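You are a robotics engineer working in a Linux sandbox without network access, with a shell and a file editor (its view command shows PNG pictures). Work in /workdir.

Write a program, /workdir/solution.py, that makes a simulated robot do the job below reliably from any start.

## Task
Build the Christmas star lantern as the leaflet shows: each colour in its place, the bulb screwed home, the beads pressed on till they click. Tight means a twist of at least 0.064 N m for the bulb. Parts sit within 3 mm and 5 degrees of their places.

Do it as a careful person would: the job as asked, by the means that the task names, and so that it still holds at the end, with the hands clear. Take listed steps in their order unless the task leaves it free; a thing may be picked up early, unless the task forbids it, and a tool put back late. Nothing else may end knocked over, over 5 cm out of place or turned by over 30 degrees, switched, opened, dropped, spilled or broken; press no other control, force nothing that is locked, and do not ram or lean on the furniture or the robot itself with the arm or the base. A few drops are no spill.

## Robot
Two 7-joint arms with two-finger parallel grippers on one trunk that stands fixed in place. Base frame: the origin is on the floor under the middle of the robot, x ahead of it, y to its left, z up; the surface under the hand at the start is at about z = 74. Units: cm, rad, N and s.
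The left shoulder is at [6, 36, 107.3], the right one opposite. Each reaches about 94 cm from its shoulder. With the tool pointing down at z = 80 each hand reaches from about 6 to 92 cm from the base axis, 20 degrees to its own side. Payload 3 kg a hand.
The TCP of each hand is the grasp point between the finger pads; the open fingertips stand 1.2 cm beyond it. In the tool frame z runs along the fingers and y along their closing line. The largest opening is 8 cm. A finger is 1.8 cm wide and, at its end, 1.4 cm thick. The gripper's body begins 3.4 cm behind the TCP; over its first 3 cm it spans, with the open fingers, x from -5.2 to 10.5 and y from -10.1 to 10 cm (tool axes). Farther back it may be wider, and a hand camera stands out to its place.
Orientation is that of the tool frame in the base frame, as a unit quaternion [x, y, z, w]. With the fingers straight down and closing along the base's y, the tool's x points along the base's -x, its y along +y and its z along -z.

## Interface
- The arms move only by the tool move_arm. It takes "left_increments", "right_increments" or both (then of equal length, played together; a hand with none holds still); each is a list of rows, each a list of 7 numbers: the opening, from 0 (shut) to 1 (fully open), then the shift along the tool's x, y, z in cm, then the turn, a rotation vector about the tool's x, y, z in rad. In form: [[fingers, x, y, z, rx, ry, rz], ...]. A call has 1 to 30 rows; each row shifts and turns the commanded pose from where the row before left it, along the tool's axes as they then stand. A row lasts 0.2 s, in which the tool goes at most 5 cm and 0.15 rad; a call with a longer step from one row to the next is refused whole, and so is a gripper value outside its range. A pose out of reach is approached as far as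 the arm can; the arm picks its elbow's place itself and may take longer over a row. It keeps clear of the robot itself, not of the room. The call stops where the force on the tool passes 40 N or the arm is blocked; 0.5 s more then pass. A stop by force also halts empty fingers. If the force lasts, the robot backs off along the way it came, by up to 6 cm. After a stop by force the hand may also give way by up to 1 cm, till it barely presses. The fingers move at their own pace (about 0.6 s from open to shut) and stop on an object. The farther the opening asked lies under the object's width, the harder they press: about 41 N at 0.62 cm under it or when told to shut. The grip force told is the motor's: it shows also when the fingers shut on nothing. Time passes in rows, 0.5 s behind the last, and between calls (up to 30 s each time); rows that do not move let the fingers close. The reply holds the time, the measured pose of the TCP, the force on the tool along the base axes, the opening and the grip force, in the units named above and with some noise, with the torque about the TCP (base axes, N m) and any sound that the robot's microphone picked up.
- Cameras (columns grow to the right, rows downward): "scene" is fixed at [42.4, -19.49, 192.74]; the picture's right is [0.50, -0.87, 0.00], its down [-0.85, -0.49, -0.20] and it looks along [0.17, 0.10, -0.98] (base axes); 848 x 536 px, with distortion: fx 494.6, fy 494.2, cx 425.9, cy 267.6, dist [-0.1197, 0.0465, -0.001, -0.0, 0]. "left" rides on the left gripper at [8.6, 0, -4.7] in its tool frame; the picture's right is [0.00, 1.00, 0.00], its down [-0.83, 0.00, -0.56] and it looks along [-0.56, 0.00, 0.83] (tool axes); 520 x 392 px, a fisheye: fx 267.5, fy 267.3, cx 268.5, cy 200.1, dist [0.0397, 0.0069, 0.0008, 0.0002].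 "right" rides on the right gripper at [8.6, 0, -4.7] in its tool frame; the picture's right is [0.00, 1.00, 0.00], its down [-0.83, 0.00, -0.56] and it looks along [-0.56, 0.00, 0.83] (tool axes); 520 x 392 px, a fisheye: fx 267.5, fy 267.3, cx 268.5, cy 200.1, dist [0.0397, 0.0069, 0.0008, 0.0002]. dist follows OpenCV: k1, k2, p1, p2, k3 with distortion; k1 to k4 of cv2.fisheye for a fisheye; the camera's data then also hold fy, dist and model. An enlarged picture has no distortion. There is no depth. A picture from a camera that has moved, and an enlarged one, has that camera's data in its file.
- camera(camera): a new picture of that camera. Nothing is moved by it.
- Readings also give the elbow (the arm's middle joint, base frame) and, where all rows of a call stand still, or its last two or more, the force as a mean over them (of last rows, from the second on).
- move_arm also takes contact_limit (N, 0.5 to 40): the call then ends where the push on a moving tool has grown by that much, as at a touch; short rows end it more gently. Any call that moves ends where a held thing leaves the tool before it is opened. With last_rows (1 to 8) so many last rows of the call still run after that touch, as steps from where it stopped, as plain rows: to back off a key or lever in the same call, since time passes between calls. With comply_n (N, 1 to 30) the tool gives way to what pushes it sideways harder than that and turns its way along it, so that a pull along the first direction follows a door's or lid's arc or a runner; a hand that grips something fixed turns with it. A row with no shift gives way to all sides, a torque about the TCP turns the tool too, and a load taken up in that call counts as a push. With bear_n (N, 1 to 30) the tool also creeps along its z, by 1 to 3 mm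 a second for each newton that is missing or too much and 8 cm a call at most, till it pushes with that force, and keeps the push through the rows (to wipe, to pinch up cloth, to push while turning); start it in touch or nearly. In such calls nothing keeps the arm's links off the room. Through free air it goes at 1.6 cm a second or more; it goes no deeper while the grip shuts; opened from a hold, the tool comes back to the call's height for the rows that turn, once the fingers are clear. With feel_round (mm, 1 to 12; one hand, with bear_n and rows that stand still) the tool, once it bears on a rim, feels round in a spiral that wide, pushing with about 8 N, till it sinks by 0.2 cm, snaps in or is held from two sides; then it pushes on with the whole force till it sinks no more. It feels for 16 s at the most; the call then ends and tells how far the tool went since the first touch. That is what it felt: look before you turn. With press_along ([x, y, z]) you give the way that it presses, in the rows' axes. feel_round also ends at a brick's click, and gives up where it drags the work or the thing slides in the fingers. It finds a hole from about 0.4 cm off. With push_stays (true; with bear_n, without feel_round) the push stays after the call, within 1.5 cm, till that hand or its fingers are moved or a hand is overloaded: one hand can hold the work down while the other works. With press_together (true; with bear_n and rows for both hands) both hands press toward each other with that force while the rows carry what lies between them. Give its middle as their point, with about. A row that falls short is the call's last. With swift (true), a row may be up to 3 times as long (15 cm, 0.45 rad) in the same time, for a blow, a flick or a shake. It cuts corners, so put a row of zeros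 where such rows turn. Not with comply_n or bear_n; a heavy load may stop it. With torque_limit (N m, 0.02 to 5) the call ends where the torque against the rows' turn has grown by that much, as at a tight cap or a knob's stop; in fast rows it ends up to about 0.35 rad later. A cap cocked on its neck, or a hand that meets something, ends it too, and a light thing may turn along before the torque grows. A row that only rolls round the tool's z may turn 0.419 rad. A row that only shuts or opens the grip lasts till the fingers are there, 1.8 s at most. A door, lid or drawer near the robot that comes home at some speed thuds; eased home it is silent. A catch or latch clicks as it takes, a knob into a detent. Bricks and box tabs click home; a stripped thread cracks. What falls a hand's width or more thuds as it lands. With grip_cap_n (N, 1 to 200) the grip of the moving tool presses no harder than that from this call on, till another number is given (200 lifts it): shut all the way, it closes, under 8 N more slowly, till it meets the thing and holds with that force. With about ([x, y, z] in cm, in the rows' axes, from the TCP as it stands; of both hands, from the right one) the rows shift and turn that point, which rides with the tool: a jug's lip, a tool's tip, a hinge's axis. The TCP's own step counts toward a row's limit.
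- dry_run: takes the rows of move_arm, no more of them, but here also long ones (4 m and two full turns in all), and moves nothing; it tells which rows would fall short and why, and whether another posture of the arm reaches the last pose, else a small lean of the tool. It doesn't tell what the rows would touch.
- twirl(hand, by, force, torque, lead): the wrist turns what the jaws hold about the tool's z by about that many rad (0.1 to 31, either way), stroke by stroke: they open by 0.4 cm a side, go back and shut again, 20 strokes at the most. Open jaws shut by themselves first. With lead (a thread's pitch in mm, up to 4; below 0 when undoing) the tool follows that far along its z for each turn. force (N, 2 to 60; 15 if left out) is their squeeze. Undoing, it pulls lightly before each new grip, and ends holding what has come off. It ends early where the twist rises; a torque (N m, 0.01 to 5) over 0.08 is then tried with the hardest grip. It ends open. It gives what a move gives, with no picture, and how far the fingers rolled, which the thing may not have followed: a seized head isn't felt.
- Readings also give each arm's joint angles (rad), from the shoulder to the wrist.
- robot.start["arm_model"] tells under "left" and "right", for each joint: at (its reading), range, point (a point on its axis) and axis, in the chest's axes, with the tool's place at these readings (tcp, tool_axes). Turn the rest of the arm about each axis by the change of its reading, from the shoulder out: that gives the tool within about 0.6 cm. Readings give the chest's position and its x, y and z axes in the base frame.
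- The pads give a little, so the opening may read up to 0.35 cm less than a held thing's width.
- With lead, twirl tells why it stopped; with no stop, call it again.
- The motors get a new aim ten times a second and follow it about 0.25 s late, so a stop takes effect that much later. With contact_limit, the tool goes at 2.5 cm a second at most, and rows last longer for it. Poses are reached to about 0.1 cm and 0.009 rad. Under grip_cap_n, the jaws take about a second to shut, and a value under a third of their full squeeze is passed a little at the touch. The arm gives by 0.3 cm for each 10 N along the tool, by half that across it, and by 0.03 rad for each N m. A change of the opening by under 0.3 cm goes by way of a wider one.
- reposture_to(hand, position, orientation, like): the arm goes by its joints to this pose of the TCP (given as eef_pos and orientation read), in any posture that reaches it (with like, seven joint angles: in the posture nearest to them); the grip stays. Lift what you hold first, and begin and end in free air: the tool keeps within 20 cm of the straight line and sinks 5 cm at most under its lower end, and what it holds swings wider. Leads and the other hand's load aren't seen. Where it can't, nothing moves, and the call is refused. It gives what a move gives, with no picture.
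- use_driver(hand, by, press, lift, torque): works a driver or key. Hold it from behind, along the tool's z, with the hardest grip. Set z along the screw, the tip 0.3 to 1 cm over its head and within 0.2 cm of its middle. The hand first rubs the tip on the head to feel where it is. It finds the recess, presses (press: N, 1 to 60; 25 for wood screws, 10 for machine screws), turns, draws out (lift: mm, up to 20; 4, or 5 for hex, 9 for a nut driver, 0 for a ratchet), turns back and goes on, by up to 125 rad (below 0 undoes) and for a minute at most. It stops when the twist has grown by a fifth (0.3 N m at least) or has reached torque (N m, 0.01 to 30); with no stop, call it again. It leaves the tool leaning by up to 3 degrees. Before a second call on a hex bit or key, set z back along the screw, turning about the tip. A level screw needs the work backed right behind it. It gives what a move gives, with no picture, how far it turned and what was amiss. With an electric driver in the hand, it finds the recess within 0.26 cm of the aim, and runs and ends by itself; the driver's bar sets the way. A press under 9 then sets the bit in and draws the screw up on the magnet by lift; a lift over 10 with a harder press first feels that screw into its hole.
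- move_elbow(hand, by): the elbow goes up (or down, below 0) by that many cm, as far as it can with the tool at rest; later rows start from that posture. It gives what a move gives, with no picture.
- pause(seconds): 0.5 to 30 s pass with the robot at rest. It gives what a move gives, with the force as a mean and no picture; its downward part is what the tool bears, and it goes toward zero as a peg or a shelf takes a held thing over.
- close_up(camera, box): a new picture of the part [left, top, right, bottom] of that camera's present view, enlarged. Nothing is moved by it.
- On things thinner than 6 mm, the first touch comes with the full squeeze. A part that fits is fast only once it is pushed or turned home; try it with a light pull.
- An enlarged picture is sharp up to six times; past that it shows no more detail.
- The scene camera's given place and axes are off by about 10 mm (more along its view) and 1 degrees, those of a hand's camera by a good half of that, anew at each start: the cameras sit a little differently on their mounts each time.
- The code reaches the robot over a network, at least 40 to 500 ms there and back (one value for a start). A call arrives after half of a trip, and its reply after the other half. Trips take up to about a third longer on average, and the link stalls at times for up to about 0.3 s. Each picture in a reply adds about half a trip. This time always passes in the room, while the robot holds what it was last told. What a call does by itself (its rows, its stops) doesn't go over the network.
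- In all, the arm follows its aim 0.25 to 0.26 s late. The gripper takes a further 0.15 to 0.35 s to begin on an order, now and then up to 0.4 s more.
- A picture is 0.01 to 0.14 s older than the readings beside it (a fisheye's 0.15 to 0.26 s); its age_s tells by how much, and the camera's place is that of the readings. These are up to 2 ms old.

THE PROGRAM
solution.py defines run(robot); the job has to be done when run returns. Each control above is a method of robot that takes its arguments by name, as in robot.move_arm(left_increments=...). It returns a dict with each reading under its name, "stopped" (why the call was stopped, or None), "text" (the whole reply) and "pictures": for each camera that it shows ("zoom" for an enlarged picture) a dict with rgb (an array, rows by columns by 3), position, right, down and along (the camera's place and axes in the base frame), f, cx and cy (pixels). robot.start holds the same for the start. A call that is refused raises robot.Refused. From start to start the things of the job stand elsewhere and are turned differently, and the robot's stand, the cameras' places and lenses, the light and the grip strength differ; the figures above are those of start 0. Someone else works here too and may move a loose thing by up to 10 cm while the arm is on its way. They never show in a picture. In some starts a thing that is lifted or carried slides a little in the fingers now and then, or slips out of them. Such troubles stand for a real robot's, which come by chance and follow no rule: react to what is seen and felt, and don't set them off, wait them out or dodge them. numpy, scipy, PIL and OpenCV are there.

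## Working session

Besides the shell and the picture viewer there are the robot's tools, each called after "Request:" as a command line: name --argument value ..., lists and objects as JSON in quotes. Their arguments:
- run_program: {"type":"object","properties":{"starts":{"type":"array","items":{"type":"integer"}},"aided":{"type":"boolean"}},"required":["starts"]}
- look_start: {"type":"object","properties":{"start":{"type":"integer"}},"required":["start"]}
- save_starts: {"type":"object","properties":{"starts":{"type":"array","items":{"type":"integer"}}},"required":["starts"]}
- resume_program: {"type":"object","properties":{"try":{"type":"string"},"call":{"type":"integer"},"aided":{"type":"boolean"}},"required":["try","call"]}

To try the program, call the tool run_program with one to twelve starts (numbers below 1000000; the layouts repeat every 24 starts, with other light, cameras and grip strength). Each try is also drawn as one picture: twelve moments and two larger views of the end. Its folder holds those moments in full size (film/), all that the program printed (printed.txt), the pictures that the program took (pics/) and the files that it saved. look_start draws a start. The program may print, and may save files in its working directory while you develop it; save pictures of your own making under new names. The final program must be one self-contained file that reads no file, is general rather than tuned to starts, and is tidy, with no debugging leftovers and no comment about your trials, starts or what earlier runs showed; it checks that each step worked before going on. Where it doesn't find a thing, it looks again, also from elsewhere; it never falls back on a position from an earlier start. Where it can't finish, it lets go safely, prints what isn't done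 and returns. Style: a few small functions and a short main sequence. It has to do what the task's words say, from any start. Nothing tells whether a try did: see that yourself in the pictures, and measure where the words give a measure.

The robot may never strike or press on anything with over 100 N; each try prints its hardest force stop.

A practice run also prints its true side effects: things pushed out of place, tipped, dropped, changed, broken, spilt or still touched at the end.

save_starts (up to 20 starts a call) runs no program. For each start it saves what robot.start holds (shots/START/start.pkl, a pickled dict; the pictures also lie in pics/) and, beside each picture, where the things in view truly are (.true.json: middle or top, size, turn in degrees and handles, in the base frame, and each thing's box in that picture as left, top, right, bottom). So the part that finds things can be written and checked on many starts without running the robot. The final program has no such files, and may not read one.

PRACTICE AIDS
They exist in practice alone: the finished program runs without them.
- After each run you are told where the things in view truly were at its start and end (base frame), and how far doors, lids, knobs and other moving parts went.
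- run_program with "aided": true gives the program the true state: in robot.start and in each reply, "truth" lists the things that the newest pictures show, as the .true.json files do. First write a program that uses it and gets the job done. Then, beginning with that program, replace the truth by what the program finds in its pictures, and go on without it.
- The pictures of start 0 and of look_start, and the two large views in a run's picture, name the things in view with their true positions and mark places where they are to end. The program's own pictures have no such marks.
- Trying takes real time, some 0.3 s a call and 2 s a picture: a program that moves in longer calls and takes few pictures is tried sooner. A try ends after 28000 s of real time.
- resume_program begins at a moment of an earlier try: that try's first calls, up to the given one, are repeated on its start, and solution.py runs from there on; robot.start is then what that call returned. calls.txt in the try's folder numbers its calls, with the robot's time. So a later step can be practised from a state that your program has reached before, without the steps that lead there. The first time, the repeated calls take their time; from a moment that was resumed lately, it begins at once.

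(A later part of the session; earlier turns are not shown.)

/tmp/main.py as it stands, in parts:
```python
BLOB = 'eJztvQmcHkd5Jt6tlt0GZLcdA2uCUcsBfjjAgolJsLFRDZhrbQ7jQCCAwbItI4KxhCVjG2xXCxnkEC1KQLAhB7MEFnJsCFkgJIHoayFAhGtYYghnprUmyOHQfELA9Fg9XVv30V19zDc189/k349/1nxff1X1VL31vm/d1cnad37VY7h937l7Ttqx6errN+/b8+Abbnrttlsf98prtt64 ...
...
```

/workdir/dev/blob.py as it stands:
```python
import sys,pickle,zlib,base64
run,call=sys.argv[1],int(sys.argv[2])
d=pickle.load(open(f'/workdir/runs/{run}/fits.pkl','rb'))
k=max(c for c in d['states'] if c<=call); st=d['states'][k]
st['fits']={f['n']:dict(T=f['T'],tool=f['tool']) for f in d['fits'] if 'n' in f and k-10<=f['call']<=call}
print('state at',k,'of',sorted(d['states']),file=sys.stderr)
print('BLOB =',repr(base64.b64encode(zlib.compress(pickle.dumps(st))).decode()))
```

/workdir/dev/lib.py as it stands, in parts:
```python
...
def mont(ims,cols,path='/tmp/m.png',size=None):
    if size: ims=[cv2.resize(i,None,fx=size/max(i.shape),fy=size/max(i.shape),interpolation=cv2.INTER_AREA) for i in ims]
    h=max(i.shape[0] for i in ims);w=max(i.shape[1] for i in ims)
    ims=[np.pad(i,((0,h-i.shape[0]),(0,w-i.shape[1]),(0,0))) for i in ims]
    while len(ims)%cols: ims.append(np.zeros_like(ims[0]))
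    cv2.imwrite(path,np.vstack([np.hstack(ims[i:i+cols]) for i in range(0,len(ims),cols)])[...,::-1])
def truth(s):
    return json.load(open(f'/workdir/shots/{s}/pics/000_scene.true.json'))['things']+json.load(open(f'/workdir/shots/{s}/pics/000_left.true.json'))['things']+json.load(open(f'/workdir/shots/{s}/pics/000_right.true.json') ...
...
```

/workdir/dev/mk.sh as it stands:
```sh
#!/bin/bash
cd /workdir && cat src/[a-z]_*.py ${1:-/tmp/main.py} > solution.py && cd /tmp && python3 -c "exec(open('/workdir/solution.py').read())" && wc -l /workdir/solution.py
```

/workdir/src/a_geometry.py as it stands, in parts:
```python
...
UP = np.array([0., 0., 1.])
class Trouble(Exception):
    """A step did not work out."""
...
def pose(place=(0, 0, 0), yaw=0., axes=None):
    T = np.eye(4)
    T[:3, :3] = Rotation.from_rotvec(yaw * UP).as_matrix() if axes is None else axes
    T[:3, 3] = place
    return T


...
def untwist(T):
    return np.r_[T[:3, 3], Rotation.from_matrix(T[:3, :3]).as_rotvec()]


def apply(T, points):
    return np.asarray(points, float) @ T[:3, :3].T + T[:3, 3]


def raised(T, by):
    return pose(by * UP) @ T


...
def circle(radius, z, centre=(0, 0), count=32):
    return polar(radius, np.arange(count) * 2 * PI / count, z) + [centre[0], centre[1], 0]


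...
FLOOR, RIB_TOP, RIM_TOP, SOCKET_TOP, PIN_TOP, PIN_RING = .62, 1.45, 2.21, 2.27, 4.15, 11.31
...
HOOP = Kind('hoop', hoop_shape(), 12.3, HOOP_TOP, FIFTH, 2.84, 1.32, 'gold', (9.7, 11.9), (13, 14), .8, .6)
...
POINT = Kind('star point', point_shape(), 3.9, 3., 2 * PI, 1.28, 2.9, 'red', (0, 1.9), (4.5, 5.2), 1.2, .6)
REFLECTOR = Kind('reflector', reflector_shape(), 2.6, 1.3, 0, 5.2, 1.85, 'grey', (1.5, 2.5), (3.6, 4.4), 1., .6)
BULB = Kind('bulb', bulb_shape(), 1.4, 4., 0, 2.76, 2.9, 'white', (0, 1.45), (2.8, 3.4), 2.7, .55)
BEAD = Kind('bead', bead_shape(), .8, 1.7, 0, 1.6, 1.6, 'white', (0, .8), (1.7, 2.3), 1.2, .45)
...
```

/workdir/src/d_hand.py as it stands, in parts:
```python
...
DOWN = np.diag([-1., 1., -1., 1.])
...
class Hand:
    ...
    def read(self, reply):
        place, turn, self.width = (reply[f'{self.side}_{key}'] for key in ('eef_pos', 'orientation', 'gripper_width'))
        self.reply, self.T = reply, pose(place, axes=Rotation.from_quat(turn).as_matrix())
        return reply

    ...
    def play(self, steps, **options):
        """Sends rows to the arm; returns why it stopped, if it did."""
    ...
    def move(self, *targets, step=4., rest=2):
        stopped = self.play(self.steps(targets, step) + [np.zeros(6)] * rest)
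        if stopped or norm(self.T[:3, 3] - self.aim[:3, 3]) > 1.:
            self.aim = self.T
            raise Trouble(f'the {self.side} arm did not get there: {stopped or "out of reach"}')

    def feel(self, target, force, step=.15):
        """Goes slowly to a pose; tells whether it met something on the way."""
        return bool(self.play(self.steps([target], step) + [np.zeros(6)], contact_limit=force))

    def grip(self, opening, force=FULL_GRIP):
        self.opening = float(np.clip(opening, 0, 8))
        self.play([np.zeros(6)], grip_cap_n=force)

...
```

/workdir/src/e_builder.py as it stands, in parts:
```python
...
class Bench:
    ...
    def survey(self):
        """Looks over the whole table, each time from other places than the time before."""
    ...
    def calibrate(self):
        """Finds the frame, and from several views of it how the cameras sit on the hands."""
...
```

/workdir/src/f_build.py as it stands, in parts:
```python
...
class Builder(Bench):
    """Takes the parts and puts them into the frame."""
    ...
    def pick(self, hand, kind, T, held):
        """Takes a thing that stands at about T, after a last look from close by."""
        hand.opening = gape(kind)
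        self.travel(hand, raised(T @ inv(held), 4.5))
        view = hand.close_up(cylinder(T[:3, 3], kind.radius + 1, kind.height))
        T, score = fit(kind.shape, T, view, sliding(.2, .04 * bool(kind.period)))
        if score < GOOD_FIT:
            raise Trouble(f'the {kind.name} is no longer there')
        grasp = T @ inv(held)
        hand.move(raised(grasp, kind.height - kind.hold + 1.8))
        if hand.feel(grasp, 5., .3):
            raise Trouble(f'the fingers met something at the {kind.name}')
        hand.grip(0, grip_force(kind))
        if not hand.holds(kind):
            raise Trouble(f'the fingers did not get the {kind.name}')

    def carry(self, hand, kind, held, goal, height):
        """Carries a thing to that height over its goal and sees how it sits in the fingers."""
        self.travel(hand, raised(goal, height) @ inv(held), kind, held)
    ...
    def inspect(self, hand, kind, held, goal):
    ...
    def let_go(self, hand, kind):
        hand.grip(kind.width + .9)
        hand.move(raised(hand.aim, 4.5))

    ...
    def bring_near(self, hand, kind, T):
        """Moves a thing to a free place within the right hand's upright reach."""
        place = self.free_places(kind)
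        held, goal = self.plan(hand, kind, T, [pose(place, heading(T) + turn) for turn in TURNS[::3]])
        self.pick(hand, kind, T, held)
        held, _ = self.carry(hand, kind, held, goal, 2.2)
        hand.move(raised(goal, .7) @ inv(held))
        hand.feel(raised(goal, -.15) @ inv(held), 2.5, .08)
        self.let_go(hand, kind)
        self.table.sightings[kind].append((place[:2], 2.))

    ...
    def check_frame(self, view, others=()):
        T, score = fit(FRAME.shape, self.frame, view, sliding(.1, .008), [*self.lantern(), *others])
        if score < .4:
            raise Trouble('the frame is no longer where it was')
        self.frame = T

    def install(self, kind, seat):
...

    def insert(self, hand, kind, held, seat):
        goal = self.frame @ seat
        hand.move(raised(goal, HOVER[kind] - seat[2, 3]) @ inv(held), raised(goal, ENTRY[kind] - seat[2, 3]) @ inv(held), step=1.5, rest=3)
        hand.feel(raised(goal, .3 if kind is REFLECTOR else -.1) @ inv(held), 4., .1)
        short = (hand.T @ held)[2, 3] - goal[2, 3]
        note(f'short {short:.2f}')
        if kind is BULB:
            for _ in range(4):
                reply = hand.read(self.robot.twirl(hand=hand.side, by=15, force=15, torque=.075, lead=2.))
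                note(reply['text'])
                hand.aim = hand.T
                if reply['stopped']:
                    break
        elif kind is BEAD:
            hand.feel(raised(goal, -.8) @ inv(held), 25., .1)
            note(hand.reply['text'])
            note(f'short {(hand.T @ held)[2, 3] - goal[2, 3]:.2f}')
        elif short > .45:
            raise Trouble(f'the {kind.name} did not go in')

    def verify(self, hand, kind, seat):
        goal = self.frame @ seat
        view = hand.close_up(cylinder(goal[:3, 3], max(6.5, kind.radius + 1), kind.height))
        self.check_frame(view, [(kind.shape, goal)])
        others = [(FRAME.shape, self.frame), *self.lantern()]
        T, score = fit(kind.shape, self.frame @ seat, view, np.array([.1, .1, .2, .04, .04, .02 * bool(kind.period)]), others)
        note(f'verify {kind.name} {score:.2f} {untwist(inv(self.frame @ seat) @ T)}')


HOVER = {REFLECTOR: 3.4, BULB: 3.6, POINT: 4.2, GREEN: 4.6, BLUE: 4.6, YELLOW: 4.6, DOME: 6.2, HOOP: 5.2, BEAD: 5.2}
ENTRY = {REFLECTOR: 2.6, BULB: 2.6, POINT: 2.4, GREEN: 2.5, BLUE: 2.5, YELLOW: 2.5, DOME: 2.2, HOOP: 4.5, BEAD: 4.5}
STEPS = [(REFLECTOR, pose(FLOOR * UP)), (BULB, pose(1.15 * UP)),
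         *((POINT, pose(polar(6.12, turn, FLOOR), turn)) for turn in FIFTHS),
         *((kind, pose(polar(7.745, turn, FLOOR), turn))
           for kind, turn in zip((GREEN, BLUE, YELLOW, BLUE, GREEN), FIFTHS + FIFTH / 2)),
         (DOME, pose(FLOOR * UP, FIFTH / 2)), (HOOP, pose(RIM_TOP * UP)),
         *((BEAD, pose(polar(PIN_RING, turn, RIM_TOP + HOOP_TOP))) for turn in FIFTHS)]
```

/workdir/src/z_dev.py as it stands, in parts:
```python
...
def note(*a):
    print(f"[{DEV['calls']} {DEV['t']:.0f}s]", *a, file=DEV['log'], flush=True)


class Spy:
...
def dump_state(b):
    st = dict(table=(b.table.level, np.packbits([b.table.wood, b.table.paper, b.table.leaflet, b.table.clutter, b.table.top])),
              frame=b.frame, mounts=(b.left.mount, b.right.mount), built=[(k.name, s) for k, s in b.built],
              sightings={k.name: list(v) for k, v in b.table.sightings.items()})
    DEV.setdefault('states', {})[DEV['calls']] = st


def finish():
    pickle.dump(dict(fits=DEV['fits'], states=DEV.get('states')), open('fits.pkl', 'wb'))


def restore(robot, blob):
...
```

```bash
cd /workdir && python3 dev/blob.py 008_start21 96 > /tmp/main.py; cat >> /tmp/main.py <<'E'


def run(robot):
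    b, st = restore(robot, BLOB)
    h = b.right
    f = st['fits']
    b.frame = f[36]['T']; held0 = inv(f[34]['T'] @ inv(inv(f[35]['tool']) @ f[35]['T'])) @ f[34]['T']
    held = inv(f[35]['tool']) @ f[35]['T']
    seat = STEPS[4][1]
    def off():
        return untwist(inv(b.frame @ seat) @ h.T @ held)
    for z in (2.4, 2.0, 1.7):
        goal = raised(b.frame @ seat, z - FLOOR) @ inv(held)
        h.move(goal, step=.2)
        note('z', z, off())
        for i in range(3):
            e = untwist(inv(h.T) @ goal)
            h.play([e, np.zeros(6)])
            note('   corr', off())
        h.aim = goal
        held, v = b.inspect(h, POINT, held, b.frame @ seat)
        b.check_frame(v, [(POINT.shape, h.T @ held)])
        note('held', untwist(held @ DOWN), 'off', off())
    for z in (1.4, 1.2, 1., .8, .6):
        goal = raised(b.frame @ seat, z - FLOOR) @ inv(held)
        h.feel(goal, 10, .1)
        note('z', z, off())
    finish()
E
dev/mk.sh
```

```text
1170 /workdir/solution.py
state at 85 of [23, 38, 55, 70, 85]
```

Request:
resume_program --try "008_start21" --call 96

```text
start 21: the program crashed; ended at 303 s after 7 calls; force stops 0; side effects: none; picture: runs/010_start21/film.png
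truly, at the start (base frame, cm): lantern frame middle [68.1, -31.3, 76.1], turned -91.0 degrees; star point middle [48.8, -42.9, 75.4], turned -98.0 degrees; fan pane middle [76.5, 19.8, 75.4], turned 85.0 degrees; star point middle [47.5, -53.0, 75.4], turned -80.0 degrees; fan pane middle [58.4, -7.4, 75.4], turned -85.0 degrees; star point middle [45.1, -82.0, 75.4], turned 57.0 degrees; fan pane middle [66.2, -6.8, 75.4], turned -91.0 degrees; star point middle [46.7, -67.5, 75.4], turned 86.0 degrees; fan pane middle [76.6, -12.9, 75.4], turned 12.0 degrees; star point middle [50.0, -11.5, 75.4], turned -90.0 degrees; fan pane middle [57.6, 22.2, 75.4], turned 45.0 degrees; shell dome middle [68.4, -62.4, 77.7], turned -44.0 degrees; reflector middle [64.5, 4.4, 74.7], turned -50.0 degrees; hoop middle [67.5, -60.5, 74.4], turned -76.0 degrees; bulb middle [44.9, -23.2, 76.0], turned 118.0 degrees; bead middle [55.1, 3.1, 74.8], turned 32.0 degrees
truly, at the end (base frame, cm): lantern frame middle [67.8, -31.6, 76.1], turned -91.0 degrees; star point middle [48.8, -42.9, 75.4], turned -98.0 degrees; fan pane middle [76.5, 19.8, 75.4], turned 85.0 degrees; star point middle [47.5, -53.0, 75.4], turned -80.0 degrees; fan pane middle [58.4, -7.4, 75.4], turned -85.0 degrees; star point middle [45.1, -82.0, 75.4], turned 57.0 degrees; fan pane middle [66.2, -6.8, 75.4], turned -91.0 degrees; star point middle [46.7, -67.5, 75.4], turned 86.0 degrees; fan pane middle [76.6, -12.9, 75.4], turned 12.0 degrees; star point middle [50.0, -11.5, 75.4], turned -90.0 degrees; fan pane middle [57.6, 22.2, 75.4], turned 45.0 degrees; shell dome middle [68.4, -62.4, 77.7], turned -44.0 degrees; reflector middle [66.2, -31.6, 75.2], turned -101.0 degrees; hoop middle [67.5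, -60.5, 74.4], turned -76.0 degrees; bulb middle [66.2, -31.5, 77.0], turned 127.0 degrees; bead middle [55.1, 3.1, 74.8], turned 32.0 degrees
Traceback (most recent call last):
  File "solution.py", line 1163, in run
    held, v = b.inspect(h, POINT, held, b.frame @ seat)
              ~~~~~~~~~^^^^^^^^^^^^^^^^^^^^^^^^^^^^^^^^
  File "solution.py", line 901, in inspect
    raise Trouble(f'the {kind.name} slipped out')
<run_path>.Trouble: the star point slipped out
```

```bash
cd /workdir/runs/010_start21; cut -c1-170 log.txt;  python3 - <<'E'
exec(open('/workdir/dev/lib.py').read())
mont([cv2.imread(f)[...,::-1] for f in ('../008_start21/fit035.jpg','fit001.jpg','fit005.jpg')],3)
E
```

```text
[4 300s]   move r [ 61.18 -27.95  79.23   0.01   0.03  -0.3 ] err [-0.042  0.019  0.013  0.002  0.005 -0.003] w 0.0
[4 300s] z 2.4 [-0.02  -0.021  1.765  0.004 -0.004  0.003]
[5 301s]    corr [-0.038 -0.015  1.776  0.004  0.005 -0.005]
[6 302s]    corr [-0.033 -0.036  1.785 -0.004 -0.002  0.003]
[7 303s]    corr [-0.018  0.076  1.795 -0.004 -0.002  0.003][ WARN:0@1.526] global loadsave.cpp:275 findDecoder imread_('fit001.jpg'): can't open/read file: check file path/integrity
Traceback (most recent call last):
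  File "<stdin>", line 2, in <module>
TypeError: 'NoneType' object is not subscriptable
```

View /tmp/m.png

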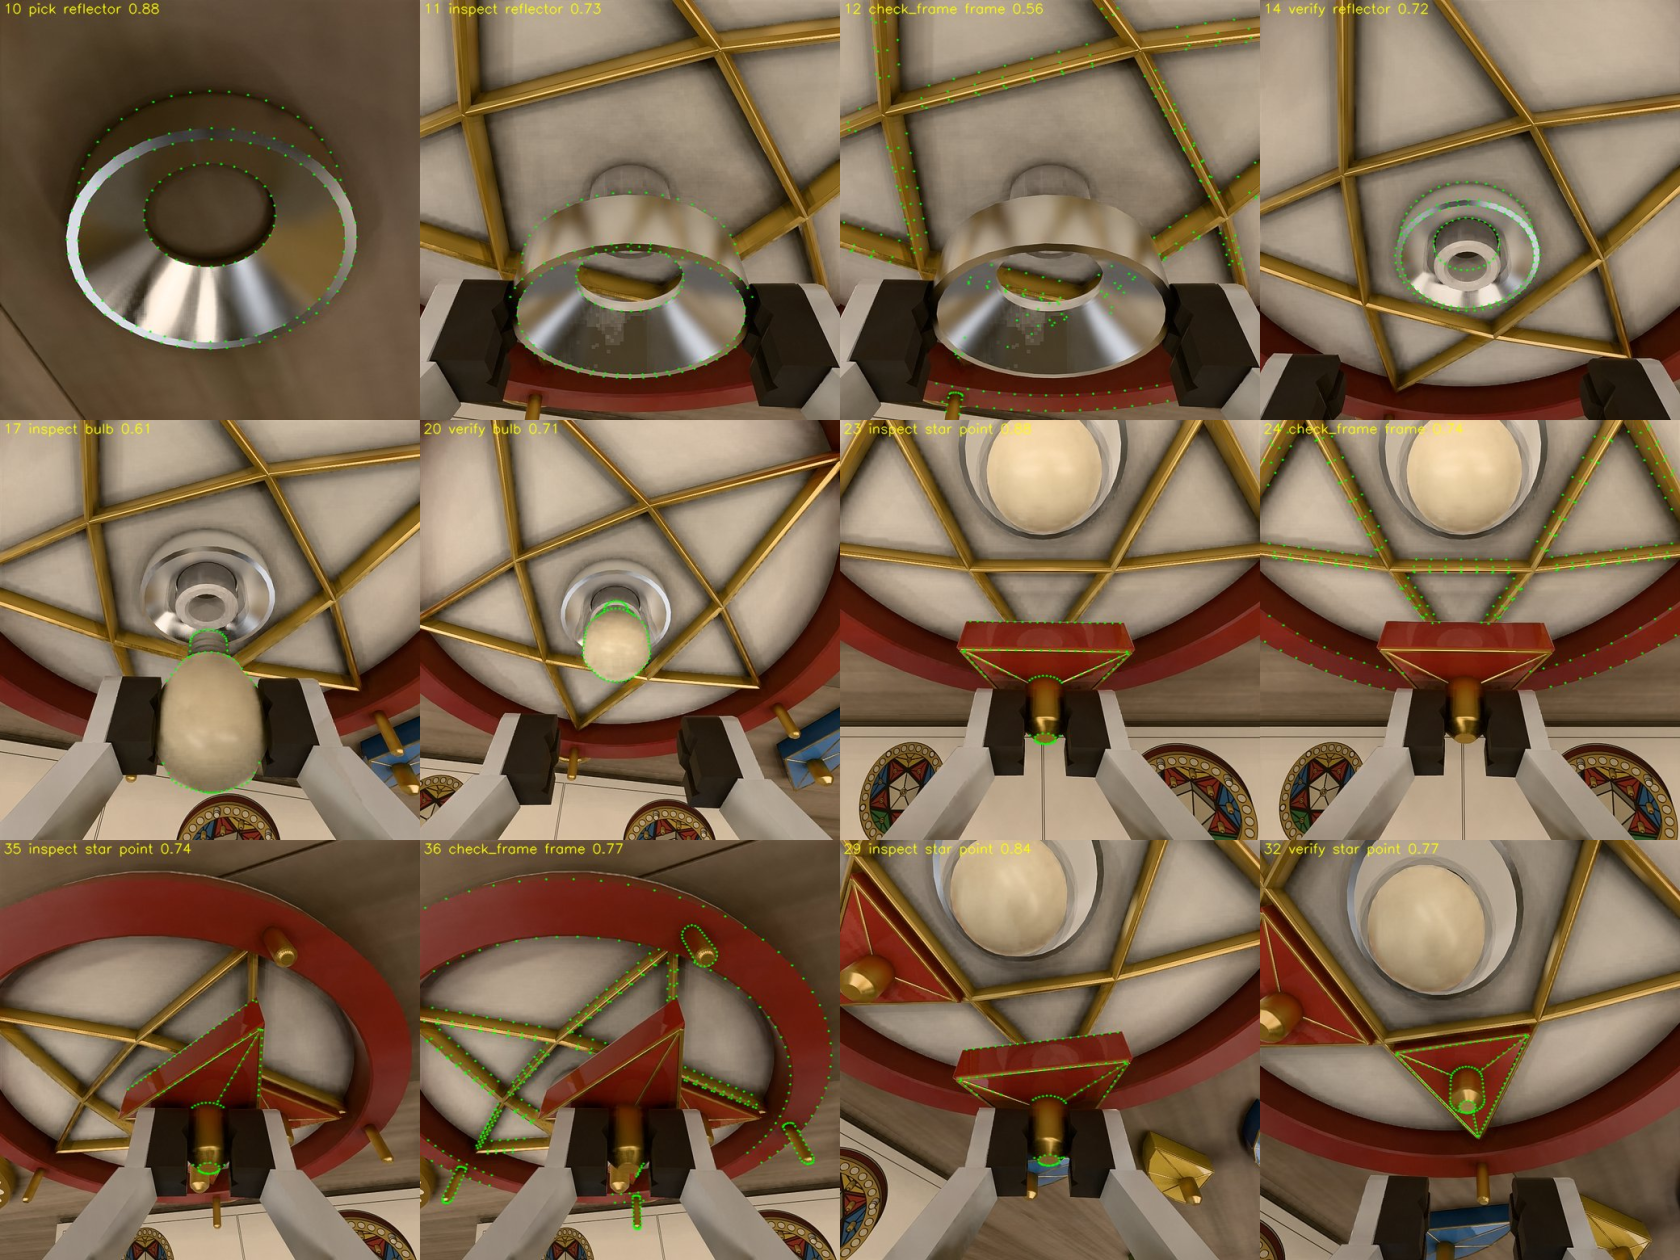

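```bash
cd /workdir && python3 - <<'E'
s=open('src/d_hand.py').read()
s=s.replace('''    def grip(self, opening''','''    def settle(self, target, points):
        """Corrects the aim till the points that ride with the tool stand where they would at the target."""
        for _ in range(3):
            off = apply(target, points) - apply(self.T, points)
            if norm(off[:, :2], axis=1).max() < .06:
                break
            self.move(pose(.7 * off.mean(0)) @ self.aim, rest=1)

    def search(self, force, width):
        """Bears down and feels round for the way in."""
        self.play([np.zeros(6)] * 2, bear_n=force, feel_round=width)
        self.aim = self.T

    def grip(self, opening''')
open('src/d_hand.py','w').write(s)
s=open('src/f_build.py').read()
s=s.replace('''            raise Trouble(f'the fingers did not get the {kind.name}')
''','''            raise Trouble(f'the fingers did not get the {kind.name}')
        held = inv(hand.T) @ T
        return held if kind is HOOP else pose((0, -apply(held, kind.hold * UP)[1], 0)) @ held
''')
s=s.replace("        self.pick(hand, kind, T, held)\n","        held = self.pick(hand, kind, T, held)\n")
a=s.index('    def insert(self'); b=s.index('    def verify(')
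s=s[:a]+'''    def insert(self, hand, kind, held, seat):
        goal = self.frame @ seat
        entry = raised(goal, ENTRY[kind] - seat[2, 3]) @ inv(held)
        hand.move(raised(goal, HOVER[kind] - seat[2, 3]) @ inv(held), raised(entry, .5), step=1.5, rest=0)
        hand.move(entry, step=.15)
        hand.settle(entry, apply(held, circle(min(kind.radius, 2), 0, count=8)))
        def short():
            off = untwist(inv(goal) @ hand.T @ held)
            note('  off', off)
            return off[2]
        short()
        hand.feel(raised(hand.aim, seat[2, 3] - ENTRY[kind] + (.3 if kind is REFLECTOR else -.1)), 5., .1)
        if short() > {BULB: 1.05, BEAD: .8, REFLECTOR: .5}.get(kind, .3):
            hand.search(8, 2.5)
            note(hand.reply['text'][-300:])
            short()
        if kind is BULB:
            for _ in range(4):
                reply = hand.read(self.robot.twirl(hand=hand.side, by=25, force=15, torque=.075, lead=2.5))
                note(reply['text'][-150:])
                hand.aim = hand.T
                if reply['stopped']:
                    break
            short()
        elif kind is BEAD:
            hand.feel(raised(hand.aim, -short() - .9), 25., .1)
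            short()

'''+s[b:]
open('src/f_build.py','w').write(s)
E
cat > /tmp/main.py <<'E'


def run(robot):
    b = Builder(Spy(robot))
    x, y = [t['centre'][:2] for t in robot.start['truth'] if t['name'] == 'lantern frame'][0]
    late = int(round(x * 10)) % 2
    try:
        b.survey()
        b.calibrate()
        note('frame', untwist(b.frame), untwist(b.left.mount), untwist(b.right.mount))
        for kind, seat in (STEPS[12:] if late else STEPS[2:5] + STEPS[7:11] + STEPS[12:13]):
            dump_state(b)
            note('=====', kind.name)
            try:
                b.install(kind, seat)
            except Trouble as e:
                note('TROUBLE', e)
                print('TROUBLE', e)
                for h in (b.left, b.right):
                    if h.opening == 0:
                        b.let_go(h, kind)
    except Exception:
        note(traceback.format_exc())
        print(traceback.format_exc()[-300:])
    finish()
E
dev/mk.sh; python3 - <<'E'
exec(open('/workdir/dev/lib.py').read())
print([(s,int(round([t['centre'][0] for t in truth(s) if t['name']=='lantern frame'][0]*10))%2) for s in range(24)])
E
```

```text
1189 /workdir/solution.py
[(0, 1), (1, 0), (2, 0), (3, 0), (4, 1), (5, 1), (6, 0), (7, 0), (8, 0), (9, 0), (10, 1), (11, 1), (12, 1), (13, 0), (14, 0), (15, 0), (16, 0), (17, 1), (18, 0), (19, 1), (20, 1), (21, 1), (22, 0), (23, 0)]
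```

Request:
run_program --starts '[0,4,10,12,1,2,22,23]' --aided true

```text
start 0: the program ran to its end; ended at 310 s after 131 calls; force stops 0; side effects: none; picture: runs/011_start0/film.png
truly, at the start (base frame, cm): lantern frame middle [70.5, -15.0, 76.1], turned -2.0 degrees; star point middle [54.6, -33.6, 75.4], turned -96.0 degrees; fan pane middle [90.7, 23.7, 75.4], turned -110.0 degrees; star point middle [54.6, -41.5, 75.4], turned -90.0 degrees; fan pane middle [62.2, 6.5, 75.4], turned -90.0 degrees; star point middle [54.2, -70.3, 75.4], turned -155.0 degrees; fan pane middle [69.2, 8.0, 75.4], turned -85.0 degrees; star point middle [49.6, -53.8, 75.4], turned 86.0 degrees; fan pane middle [80.8, 8.8, 75.4], turned -98.0 degrees; star point middle [54.3, 9.0, 75.4], turned -86.0 degrees; fan pane middle [70.3, 24.4, 75.4], turned -92.0 degrees; shell dome middle [74.0, -46.8, 77.7], turned -85.0 degrees; reflector middle [60.0, 32.2, 74.7], turned 61.0 degrees; hoop middle [73.5, -49.9, 74.4], turned -100.0 degrees; bulb middle [51.2, 16.2, 76.0], turned 45.0 degrees; bead middle [63.7, 15.3, 74.8], turned 96.0 degrees
truly, at the end (base frame, cm): lantern frame middle [70.3, -15.1, 76.1], turned -1.0 degrees; star point middle [54.6, -33.6, 75.4], turned -96.0 degrees; fan pane middle [90.7, 23.7, 75.4], turned -110.0 degrees; star point middle [54.6, -41.5, 75.4], turned -90.0 degrees; fan pane middle [62.2, 6.5, 75.4], turned -90.0 degrees; star point middle [54.2, -70.3, 75.4], turned -155.0 degrees; fan pane middle [69.2, 8.0, 75.4], turned -85.0 degrees; star point middle [49.6, -53.8, 75.4], turned 86.0 degrees; fan pane middle [80.8, 8.8, 75.4], turned -98.0 degrees; star point middle [54.3, 9.0, 75.4],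 turned -86.0 degrees; fan pane middle [70.3, 24.4, 75.4], turned -92.0 degrees; shell dome middle [69.9, -16.7, 78.3], turned -73.0 degrees; reflector middle [60.0, 32.2, 74.7], turned 61.0 degrees; hoop middle [70.3, -16.7, 76.7], turned -74.0 degrees; bulb middle [51.2, 16.2, 76.0], turned 45.0 degrees; bead middle [70.6, -5.4, 78.0], turned 22.0 degrees
TROUBLE the bead is no longer there
TROUBLE the bead was not made out in the fingers

start 4: the program ran to its end; ended at 288 s after 148 calls; force stops 0; side effects: none; picture: runs/011_start4/film.png
truly, at the start (base frame, cm): lantern frame middle [63.7, -16.4, 76.1], turned -91.0 degrees; star point middle [44.1, -28.1, 75.4], turned -179.0 degrees; fan pane middle [78.7, 32.7, 75.4], turned 177.0 degrees; star point middle [47.2, -36.6, 75.4], turned -88.0 degrees; fan pane middle [60.0, 4.8, 75.4], turned -94.0 degrees; star point middle [48.2, -44.3, 75.4], turned -105.0 degrees; fan pane middle [72.7, 18.2, 75.4], turned 166.0 degrees; star point middle [50.1, -62.7, 75.4], turned -158.0 degrees; fan pane middle [77.0, 5.5, 75.4], turned -82.0 degrees; star point middle [50.2, 3.5, 75.4], turned 176.0 degrees; fan pane middle [83.7, 21.4, 75.4], turned 92.0 degrees; shell dome middle [68.9, -42.3, 77.7], turned -58.0 degrees; reflector middle [58.7, 30.6, 74.7], turned 62.0 degrees; hoop middle [67.0, -44.0, 74.4], turned -83.0 degrees; bulb middle [61.2, 18.5, 76.0], turned -120.0 degrees; bead middle [44.5, -13.2, 74.8], turned -147.0 degrees
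truly, at the end (base frame, cm): lantern frame middle [63.4, -16.5, 76.1], turned -91.0 degrees; star point middle [44.1, -28.1, 75.4], turned -179.0 degrees; fan pane middle [78.7, 32.7, 75.4], turned 177.0 degrees; star point middle [47.2, -36.6, 75.4], turned -88.0 degrees; fan pane middle [60.0, 4.8, 75.4], turned -94.0 degrees; star point middle [48.2, -44.3, 75.4], turned -105.0 degrees; fan pane middle [72.7, 18.2, 75.4], turned 166.0 degrees; star point middle [50.1, -62.7, 75.4], turned -158.0 degrees; fan pane middle [77.0, 5.5, 75.4], turned -82.0 degrees; star point middle [50.2, 3.5, 75.4], turned 176.0 degrees; fan pane middle [83.7, 21.4, 75.4], turned 92.0 degrees; shell dome middle [61.8, -17.0, 78.3], turned -19.0 degrees; reflector middle [58.7, 30.6, 74.7], turned 62.0 degrees; hoop middle [61.9, -16.6, 76.7], turned -91.0 degrees; bulb middle [61.2, 18.5, 76.0], turned -120.0 degrees; bead middle [73.2, -16.7, 78.0], turned -138.0 degrees

start 10: the program ran to its end; ended at 332 s after 143 calls; force stops 0; side effects: none; picture: runs/011_start10/film.png
truly, at the start (base frame, cm): lantern frame middle [69.1, -15.3, 76.1], turned -90.0 degrees; star point middle [54.7, -34.0, 75.4], turned -94.0 degrees; fan pane middle [86.3, 28.8, 75.4], turned -103.0 degrees; star point middle [54.6, -41.5, 75.4], turned -90.0 degrees; fan pane middle [56.9, 6.3, 75.4], turned 0.0 degrees; star point middle [53.8, -49.0, 75.4], turned -83.0 degrees; fan pane middle [68.8, 7.3, 75.4], turned -95.0 degrees; star point middle [52.1, -68.6, 75.4], turned -98.0 degrees; fan pane middle [79.7, 5.6, 75.4], turned 118.0 degrees; star point middle [47.6, -4.9, 75.4], turned 30.0 degrees; fan pane middle [72.4, 27.5, 75.4], turned -63.0 degrees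; shell dome middle [76.4, -47.0, 77.7], turned -46.0 degrees; reflector middle [60.7, 27.0, 74.7], turned 113.0 degrees; hoop middle [73.2, -49.2, 74.4], turned -76.0 degrees; bulb middle [60.6, 19.4, 76.0], turned -141.0 degrees; bead middle [87.4, 5.5, 74.8], turned -85.0 degrees
truly, at the end (base frame, cm): lantern frame middle [68.8, -15.5, 76.1], turned -89.0 degrees; star point middle [54.7, -34.0, 75.4], turned -94.0 degrees; fan pane middle [86.3, 28.8, 75.4], turned -103.0 degrees; star point middle [54.6, -41.5, 75.4], turned -90.0 degrees; fan pane middle [56.9, 6.3, 75.4], turned 0.0 degrees; star point middle [53.8, -49.0, 75.4], turned -83.0 degrees; fan pane middle [68.8, 7.3, 75.4], turned -95.0 degrees; star point middle [52.1, -68.6, 75.4], turned -98.0 degrees; fan pane middle [79.7, 5.5, 75.4], turned 118.0 degrees; star point middle [47.6, -4.9, 75.4], turned 30.0 degrees; fan pane middle [72.4, 27.5, 75.4], turned -63.0 degrees; shell dome middle [67.1, -15.9, 78.3], turned -17.0 degrees; reflector middle [60.7, 27.0, 74.7], turned 113.0 degrees; hoop middle [67.3, -15.6, 76.7], turned -89.0 degrees; bulb middle [51.9, 15.2, 75.3], turned 174.0 degrees; bead middle [87.4, 5.5, 74.8], turned -85.0 degrees
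TROUBLE the fingers met something at the bead

start 12: the program ran to its end; ended at 295 s after 150 calls; force stops 0; side effects: none; picture: runs/011_start12/film.png
truly, at the start (base frame, cm): lantern frame middle [69.1, -30.2, 76.1], turned -92.0 degrees; star point middle [51.4, -48.4, 75.4], turned -107.0 degrees; fan pane middle [83.4, 10.9, 75.4], turned 85.0 degrees; star point middle [51.6, -56.8, 75.4], turned -84.0 degrees; fan pane middle [60.6, -5.9, 75.4], turned 124.0 degrees; star point middle [52.0, -64.2, 75.4], turned -91.0 degrees; fan pane middle [71.6, -7.5, 75.4], turned -92.0 degrees; star point middle [52.7, -72.8, 75.4], turned 133.0 degrees; fan pane middle [82.6, -7.8, 75.4], turned -161.0 degrees; star point middle [51.4, 19.9, 75.4], turned 50.0 degrees; fan pane middle [71.5, 9.0, 75.4], turned -78.0 degrees; shell dome middle [75.7, -64.5, 77.7], turned -99.0 degrees; reflector middle [62.8, 9.6, 74.7], turned -68.0 degrees; hoop middle [74.2, -61.9, 74.4], turned -73.0 degrees; bulb middle [61.5, 21.2, 76.0], turned 28.0 degrees; bead middle [48.9, 1.1, 74.8], turned 110.0 degrees
truly, at the end (base frame, cm): lantern frame middle [68.7, -30.1, 76.1], turned -92.0 degrees; star point middle [51.4, -48.4, 75.4], turned -107.0 degrees; fan pane middle [83.4, 10.9, 75.4], turned 85.0 degrees; star point middle [51.6, -56.8, 75.4], turned -84.0 degrees; fan pane middle [60.6, -5.9, 75.4], turned 124.0 degrees; star point middle [52.0, -64.2, 75.4], turned -91.0 degrees; fan pane middle [71.6, -7.5, 75.4], turned -92.0 degrees; star point middle [52.7, -72.8, 75.4], turned 133.0 degrees; fan pane middle [82.6, -7.8, 75.4], turned -161.0 degrees; star point middle [51.4, 19.9, 75.4], turned 50.0 degrees; fan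 pane middle [71.5, 9.0, 75.4], turned -78.0 degrees; shell dome middle [66.8, -30.0, 78.3], turned -91.0 degrees; reflector middle [62.8, 9.6, 74.7], turned -68.0 degrees; hoop middle [67.2, -30.0, 76.7], turned -19.0 degrees; bulb middle [61.5, 21.2, 76.0], turned 28.0 degrees; bead middle [57.9, -36.5, 78.0], turned 87.0 degrees

start 1: the program ran to its end; ended at 426 s after 197 calls; force stops 0; side effects: none; picture: runs/011_start1/film.png
truly, at the start (base frame, cm): lantern frame middle [65.6, -21.5, 76.1], turned -88.0 degrees; star point middle [43.7, -37.0, 75.4], turned 24.0 degrees; fan pane middle [69.3, 16.5, 75.4], turned -81.0 degrees; star point middle [48.7, -46.3, 75.4], turned -90.0 degrees; fan pane middle [57.9, 0.7, 75.4], turned -96.0 degrees; star point middle [47.9, -59.0, 75.4], turned -98.0 degrees; fan pane middle [65.7, 3.0, 75.4], turned -87.0 degrees; star point middle [65.3, -71.2, 75.4], turned 140.0 degrees; fan pane middle [75.7, 2.4, 75.4], turned -49.0 degrees; star point middle [48.7, -1.7, 75.4], turned 47.0 degrees; fan pane middle [58.5, 26.4, 75.4], turned -76.0 degrees; shell dome middle [66.9, -49.7, 77.7], turned -67.0 degrees; reflector middle [59.3, 14.7, 74.7], turned -149.0 degrees; hoop middle [67.6, -50.7, 74.4], turned -89.0 degrees; bulb middle [45.1, 12.3, 76.0], turned -161.0 degrees; bead middle [86.5, 6.9, 74.8], turned -72.0 degrees
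truly, at the end (base frame, cm): lantern frame middle [65.3, -21.1, 76.1], turned -88.0 degrees; star point middle [57.7, -17.2, 76.0], turned 56.0 degrees; fan pane middle [69.3, 16.5, 75.4], turned -81.0 degrees; star point middle [48.7, -46.3, 75.4], turned -90.0 degrees; fan pane middle [61.2, -13.8, 76.8], turned 24.0 degrees; star point middle [47.9, -59.0, 75.4], turned -98.0 degrees; fan pane middle [55.9, -21.5, 76.0], turned 93.0 degrees; star point middle [70.9, -20.8, 76.0], turned -88.0 degrees; fan pane middle [61.7, -28.7, 76.0], turned 164.0 degrees; star point middle [65.6, -14.2, 76.0], turned -16.0 degrees; fan pane middle [69.9, -16.1, 76.0], turned -52.0 degrees; shell dome middle [63.6, -21.6, 78.3], turned -16.0 degrees; reflector middle [59.3, 14.7, 74.7], turned -149.0 degrees; hoop middle [67.6, -50.7, 74.4], turned -89.0 degrees; bulb middle [45.1, 12.3, 76.0], turned -161.0 degrees; bead middle [86.5, 6.9, 74.8], turned -72.0 degrees

start 2: the program ran to its end; ended at 405 s after 185 calls; force stops 0; side effects: none; picture: runs/011_start2/film.png
truly, at the start (base frame, cm): lantern frame middle [68.8, -21.7, 76.1], turned -91.0 degrees; star point middle [48.1, -34.3, 75.4], turned 58.0 degrees; fan pane middle [85.3, 17.6, 75.4], turned -20.0 degrees; star point middle [63.9, -75.1, 75.4], turned 168.0 degrees; fan pane middle [58.1, 4.6, 75.4], turned -84.0 degrees; star point middle [49.1, -52.6, 75.4], turned -80.0 degrees; fan pane middle [68.6, 6.0, 75.4], turned 97.0 degrees; star point middle [50.4, -73.4, 75.4], turned 137.0 degrees; fan pane middle [79.4, 1.3, 75.4], turned 64.0 degrees; star point middle [48.5, -1.8, 75.4], turned -151.0 degrees; fan pane middle [68.1, 20.0, 75.4], turned 85.0 degrees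; shell dome middle [64.0, -52.5, 77.7], turned -79.0 degrees; reflector middle [59.4, 16.7, 74.7], turned -83.0 degrees; hoop middle [68.7, -53.4, 74.4], turned -83.0 degrees; bulb middle [47.7, 12.8, 76.0], turned 176.0 degrees; bead middle [50.1, 7.4, 74.8], turned -178.0 degrees
truly, at the end (base frame, cm): lantern frame middle [68.8, -21.7, 76.1], turned -91.0 degrees; star point middle [74.5, -21.8, 76.0], turned -91.0 degrees; fan pane middle [73.8, -17.0, 76.0], turned -55.0 degrees; star point middle [63.9, -75.1, 75.4], turned 168.0 degrees; fan pane middle [64.7, -29.2, 76.0], turned 161.0 degrees; star point middle [61.6, -17.4, 76.0], turned 53.0 degrees; fan pane middle [59.4, -21.5, 76.0], turned 88.0 degrees; star point middle [50.4, -73.4, 75.4], turned 137.0 degrees; fan pane middle [65.1, -14.0, 76.0], turned 17.0 degrees; star point middle [52.9, -9.1, 75.4], turned -149.0 degrees; fan pane middle [68.1, 20.0, 75.4], turned 85.0 degrees; shell dome middle [67.2, -22.1, 78.3], turned -19.0 degrees; reflector middle [59.4, 16.7, 74.7], turned -83.0 degrees; hoop middle [68.7, -53.4, 74.4], turned -83.0 degrees; bulb middle [47.7, 12.8, 76.0], turned 176.0 degrees; bead middle [50.1, 7.4, 74.8], turned -178.0 degrees
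TROUBLE the fingers did not get the star point

start 22: the program ran to its end; ended at 455 s after 198 calls; force stops 0; side effects: none; picture: runs/011_start22/film.png
truly, at the start (base frame, cm): lantern frame middle [74.6, -13.6, 76.1], turned -90.0 degrees; star point middle [57.4, -34.5, 75.4], turned -91.0 degrees; fan pane middle [94.4, 28.4, 75.4], turned -62.0 degrees; star point middle [55.7, -42.2, 75.4], turned 175.0 degrees; fan pane middle [67.2, 6.5, 75.4], turned -90.0 degrees; star point middle [62.0, -68.7, 75.4], turned -153.0 degrees; fan pane middle [75.4, 7.2, 75.4], turned -89.0 degrees; star point middle [56.9, -57.8, 75.4], turned -15.0 degrees; fan pane middle [85.3, 12.8, 75.4], turned 58.0 degrees; star point middle [55.5, -0.4, 75.4], turned 148.0 degrees; fan pane middle [72.9, 33.3, 75.4], turned 169.0 degrees; shell dome middle [79.2, -44.7, 77.7], turned -91.0 degrees; reflector middle [67.1, 21.7, 74.7], turned 31.0 degrees; hoop middle [77.5, -45.5, 74.4], turned -76.0 degrees; bulb middle [55.4, 11.4, 76.0], turned -102.0 degrees; bead middle [60.8, 10.4, 74.8], turned -71.0 degrees
truly, at the end (base frame, cm): lantern frame middle [74.7, -13.7, 76.1], turned -90.0 degrees; star point middle [57.4, -34.5, 75.4], turned -91.0 degrees; fan pane middle [79.6, -9.1, 76.0], turned -54.0 degrees; star point middle [55.7, -42.2, 75.4], turned 175.0 degrees; fan pane middle [67.2, 6.5, 75.4], turned -90.0 degrees; star point middle [75.4, -6.8, 76.0], turned -19.0 degrees; fan pane middle [65.3, -13.8, 76.0], turned 91.0 degrees; star point middle [67.3, -9.5, 76.0], turned 54.0 degrees; fan pane middle [70.9, -21.4, 76.0], turned 163.0 degrees; star point middle [80.3, -13.6, 76.0], turned -90.0 degrees; fan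 pane middle [72.9, 33.3, 75.4], turned 169.0 degrees; shell dome middle [72.7, -13.7, 78.3], turned -90.0 degrees; reflector middle [67.1, 21.7, 74.7], turned 31.0 degrees; hoop middle [77.5, -45.5, 74.4], turned -76.0 degrees; bulb middle [55.4, 11.4, 76.0], turned -102.0 degrees; bead middle [60.8, 10.4, 74.8], turned -71.0 degrees
TROUBLE the right arm did not get there: out of reach

start 23: the program ran to its end; ended at 377 s after 165 calls; force stops 0; side effects: none; picture: runs/011_start23/film.png
truly, at the start (base frame, cm): lantern frame middle [67.8, -29.9, 76.1], turned -85.0 degrees; star point middle [42.7, -48.0, 75.4], turned 143.0 degrees; fan pane middle [75.6, 13.1, 75.4], turned 92.0 degrees; star point middle [48.9, -57.1, 75.4], turned -91.0 degrees; fan pane middle [55.1, -9.0, 75.4], turned -89.0 degrees; star point middle [46.9, -67.2, 75.4], turned -72.0 degrees; fan pane middle [63.5, -8.2, 75.4], turned -105.0 degrees; star point middle [57.7, -84.9, 75.4], turned -148.0 degrees; fan pane middle [83.1, -5.2, 75.4], turned -33.0 degrees; star point middle [46.6, -17.8, 75.4], turned 156.0 degrees; fan pane middle [67.4, 6.0, 75.4], turned -74.0 degrees; shell dome middle [67.5, -61.7, 77.7], turned -55.0 degrees; reflector middle [49.9, 22.5, 74.7], turned 131.0 degrees; hoop middle [69.6, -61.6, 74.4], turned -62.0 degrees; bulb middle [56.5, 5.7, 76.0], turned 19.0 degrees; bead middle [44.8, -4.0, 74.8], turned 56.0 degrees
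truly, at the end (base frame, cm): lantern frame middle [67.7, -29.9, 76.1], turned -86.0 degrees; star point middle [60.1, -26.2, 76.0], turned 58.0 degrees; fan pane middle [72.3, -24.8, 76.0], turned -49.0 degrees; star point middle [48.9, -57.1, 75.4], turned -91.0 degrees; fan pane middle [63.1, -22.6, 76.0], turned 23.0 degrees; star point middle [46.9, -67.2, 75.4], turned -72.0 degrees; fan pane middle [58.4, -30.7, 76.0], turned 95.0 degrees; star point middle [73.4, -29.5, 76.0], turned -86.0 degrees; fan pane middle [83.1, -5.2, 75.4], turned -33.0 degrees; star point middle [67.9, -22.9, 76.0], turned -13.0 degrees; fan pane middle [67.4, 6.0, 75.4], turned -74.0 degrees; shell dome middle [66.1, -30.4, 78.3], turned -14.0 degrees; reflector middle [49.9, 22.5, 74.7], turned 131.0 degrees; hoop middle [69.6, -61.6, 74.4], turned -62.0 degrees; bulb middle [56.5, 5.7, 76.0], turned 19.0 degrees; bead middle [44.8, -4.0, 74.8], turned 56.0 degrees
TROUBLE the fingers met something at the blue fan pane
```

```bash
cd /workdir; cat > dev/tr.sh <<'E'
#!/bin/bash
# context before each trouble
for d in "$@"; do echo "#### $d"; grep -v ' seen ' $d/log.txt | grep -B${B:-5} -A${A:-0} TROUBLE | sed 's/  */ /g; s/stopped: stopped in/in/; s/the commanded pose now.*//' | cut -c1-150; done
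E
chmod +x dev/tr.sh; B=4 dev/tr.sh runs/011_start{0,10,2,22,23}; grep -h -i -o "sound[^|]*\|heard[^|]*" runs/011*/log.txt | cut -c1-80 | sort | uniq -c
```

```text
#### runs/011_start0
[115 277s] move r [ 44.36 -26.97 92.84 0. 0. 0.23] err [ 0.015 -0.198 -0.037 -0.004 0.004 0. ] w 2.51
[117 277s] any#39 find bead 0.68 at [ 50.27 -25.6 74.04] moved [ 0.065 -0.003 0.001 0. -0. -0. ]
[118 285s] move r [ 50.27 -25.6 80.14 0. -0. -0.52] err [-0.122 0.039 -0.086 0.001 -0.002 0. ] w 3.33
[119 285s] fit#40 pick bead 0.02 at [ 50.28 -25.1 74.04] moved [ 0.017 0.503 -0.002 -0. -0. 0. ]
[119 285s] TROUBLE the bead is no longer there
--
[126 300s] feel r 5.0 False err [ 0.017 -0.012 -0.001 -0.001 0.002 0.002] F [0.2, -0.5, 0.2] w 3.33
[127 302s] grip r (0, 200) w 1.52 40.9 F [-0.5, -1.0, -0.2]
[128 306s] move r [ 81.09 -13.36 80.83 0. 0. -0.2 ] err [-0.034 0.017 0.161 0.003 -0. 0.001] w 1.52
[129 306s] fit#43 inspect bead 0.52 at [ 81.25 -13.36 78.92] moved [ 0.053 0.097 -0.134 -0.009 0.012 -0. ]
[129 306s] TROUBLE the bead was not made out in the fingers
#### runs/011_start10
[65 168s] fit#22 pick bead 0.58 at [87.58 5.64 73.98] moved [ 0.205 0.211 0.016 0. -0. -0. ]
[66 170s] move l [87.58 5.64 77.48 -0.28 -0.75 -3.5 ] err [-0.048 -0.47 0.246 0.001 -0.003 0.004] w 3.3
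[67 172s] ! move_arm in row 8 (left hand): the force on the tool changed by as much as was asked; 
[67 172s] feel l 5.0 True err [ 0.309 -0.31 -0.061 0.002 -0.003 0.003] F [0.7, 0.3, -0.5] w 3.3
[67 172s] TROUBLE the fingers met something at the bead
#### runs/011_start2
[45 113s] fit#16 pick star point 0.81 at [47.97 -0.82 74.03] moved [0.03 0.03 0. 0. 0. 0.001]
[46 115s] move r [47.97 -0.82 78.83 0. 0. -0.36] err [-0.078 -0.06 -0.083 0.002 -0.002 0.001] w 2.97
[47 117s] feel r 5.0 False err [-0.057 -0.004 -0.073 0.002 -0. 0.001] F [0.2, 0.3, 0.5] w 2.97
[48 118s] grip r (0, 200) w 0.0 24.6 F [0.2, -0.1, -0.2]
[48 118s] TROUBLE the fingers did not get the star point
#### runs/011_start22
[109 267s] fit#35 verify green fan pane 0.86 at [79.37 -9.22 74.74] moved [-0.042 -0.142 0.006 0.006 0.004 0. ]
[109 267s] verify green fan pane 0.86 [-0.042 -0.142 0.006 0.006 0.004 0. ]
[109 267s] ===== blue fan pane
[110 272s] move r [ 44. -56. 108.09 0. 0. -0.48] err [-1.006 -0.216 0.17 0.003 0.005 -0.022] w 2.17
[110 272s] TROUBLE the right arm did not get there: out of reach
#### runs/011_start23
[143 335s] fit#49 pick blue fan pane 0.75 at [83.07 -5.44 73.95] moved [ 0.089 -0.022 -0. -0. -0. 0.003]
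[144 336s] move r [83.07 -5.44 78.75 0.11 -0.28 3.52] err [-0.054 0.124 0.22 -0.002 0. -0.001] w 2.94
[145 339s] ! move_arm in row 8 (right hand): the force on the tool changed by as much as was asked; 
[145 339s] feel r 5.0 True err [ 0.006 -0.051 0.008 -0.002 0. -0.001] F [0.0, 0.8, 0.9] w 2.94
[145 339s] TROUBLE the fingers met something at the blue fan pane
      7 heard: snap
      1 heard: snap stopped in row 11 (right hand): the force on the tool changed by as 
      2 heard: snap stopped in row 12 (right hand): the force on the tool changed by as 
      1 heard: snap stopped in row 17 (right hand): the force on the tool changed by as 
      7 heard: snap stopped in row 2 (right hand): it sank and bears again, or is held f
```

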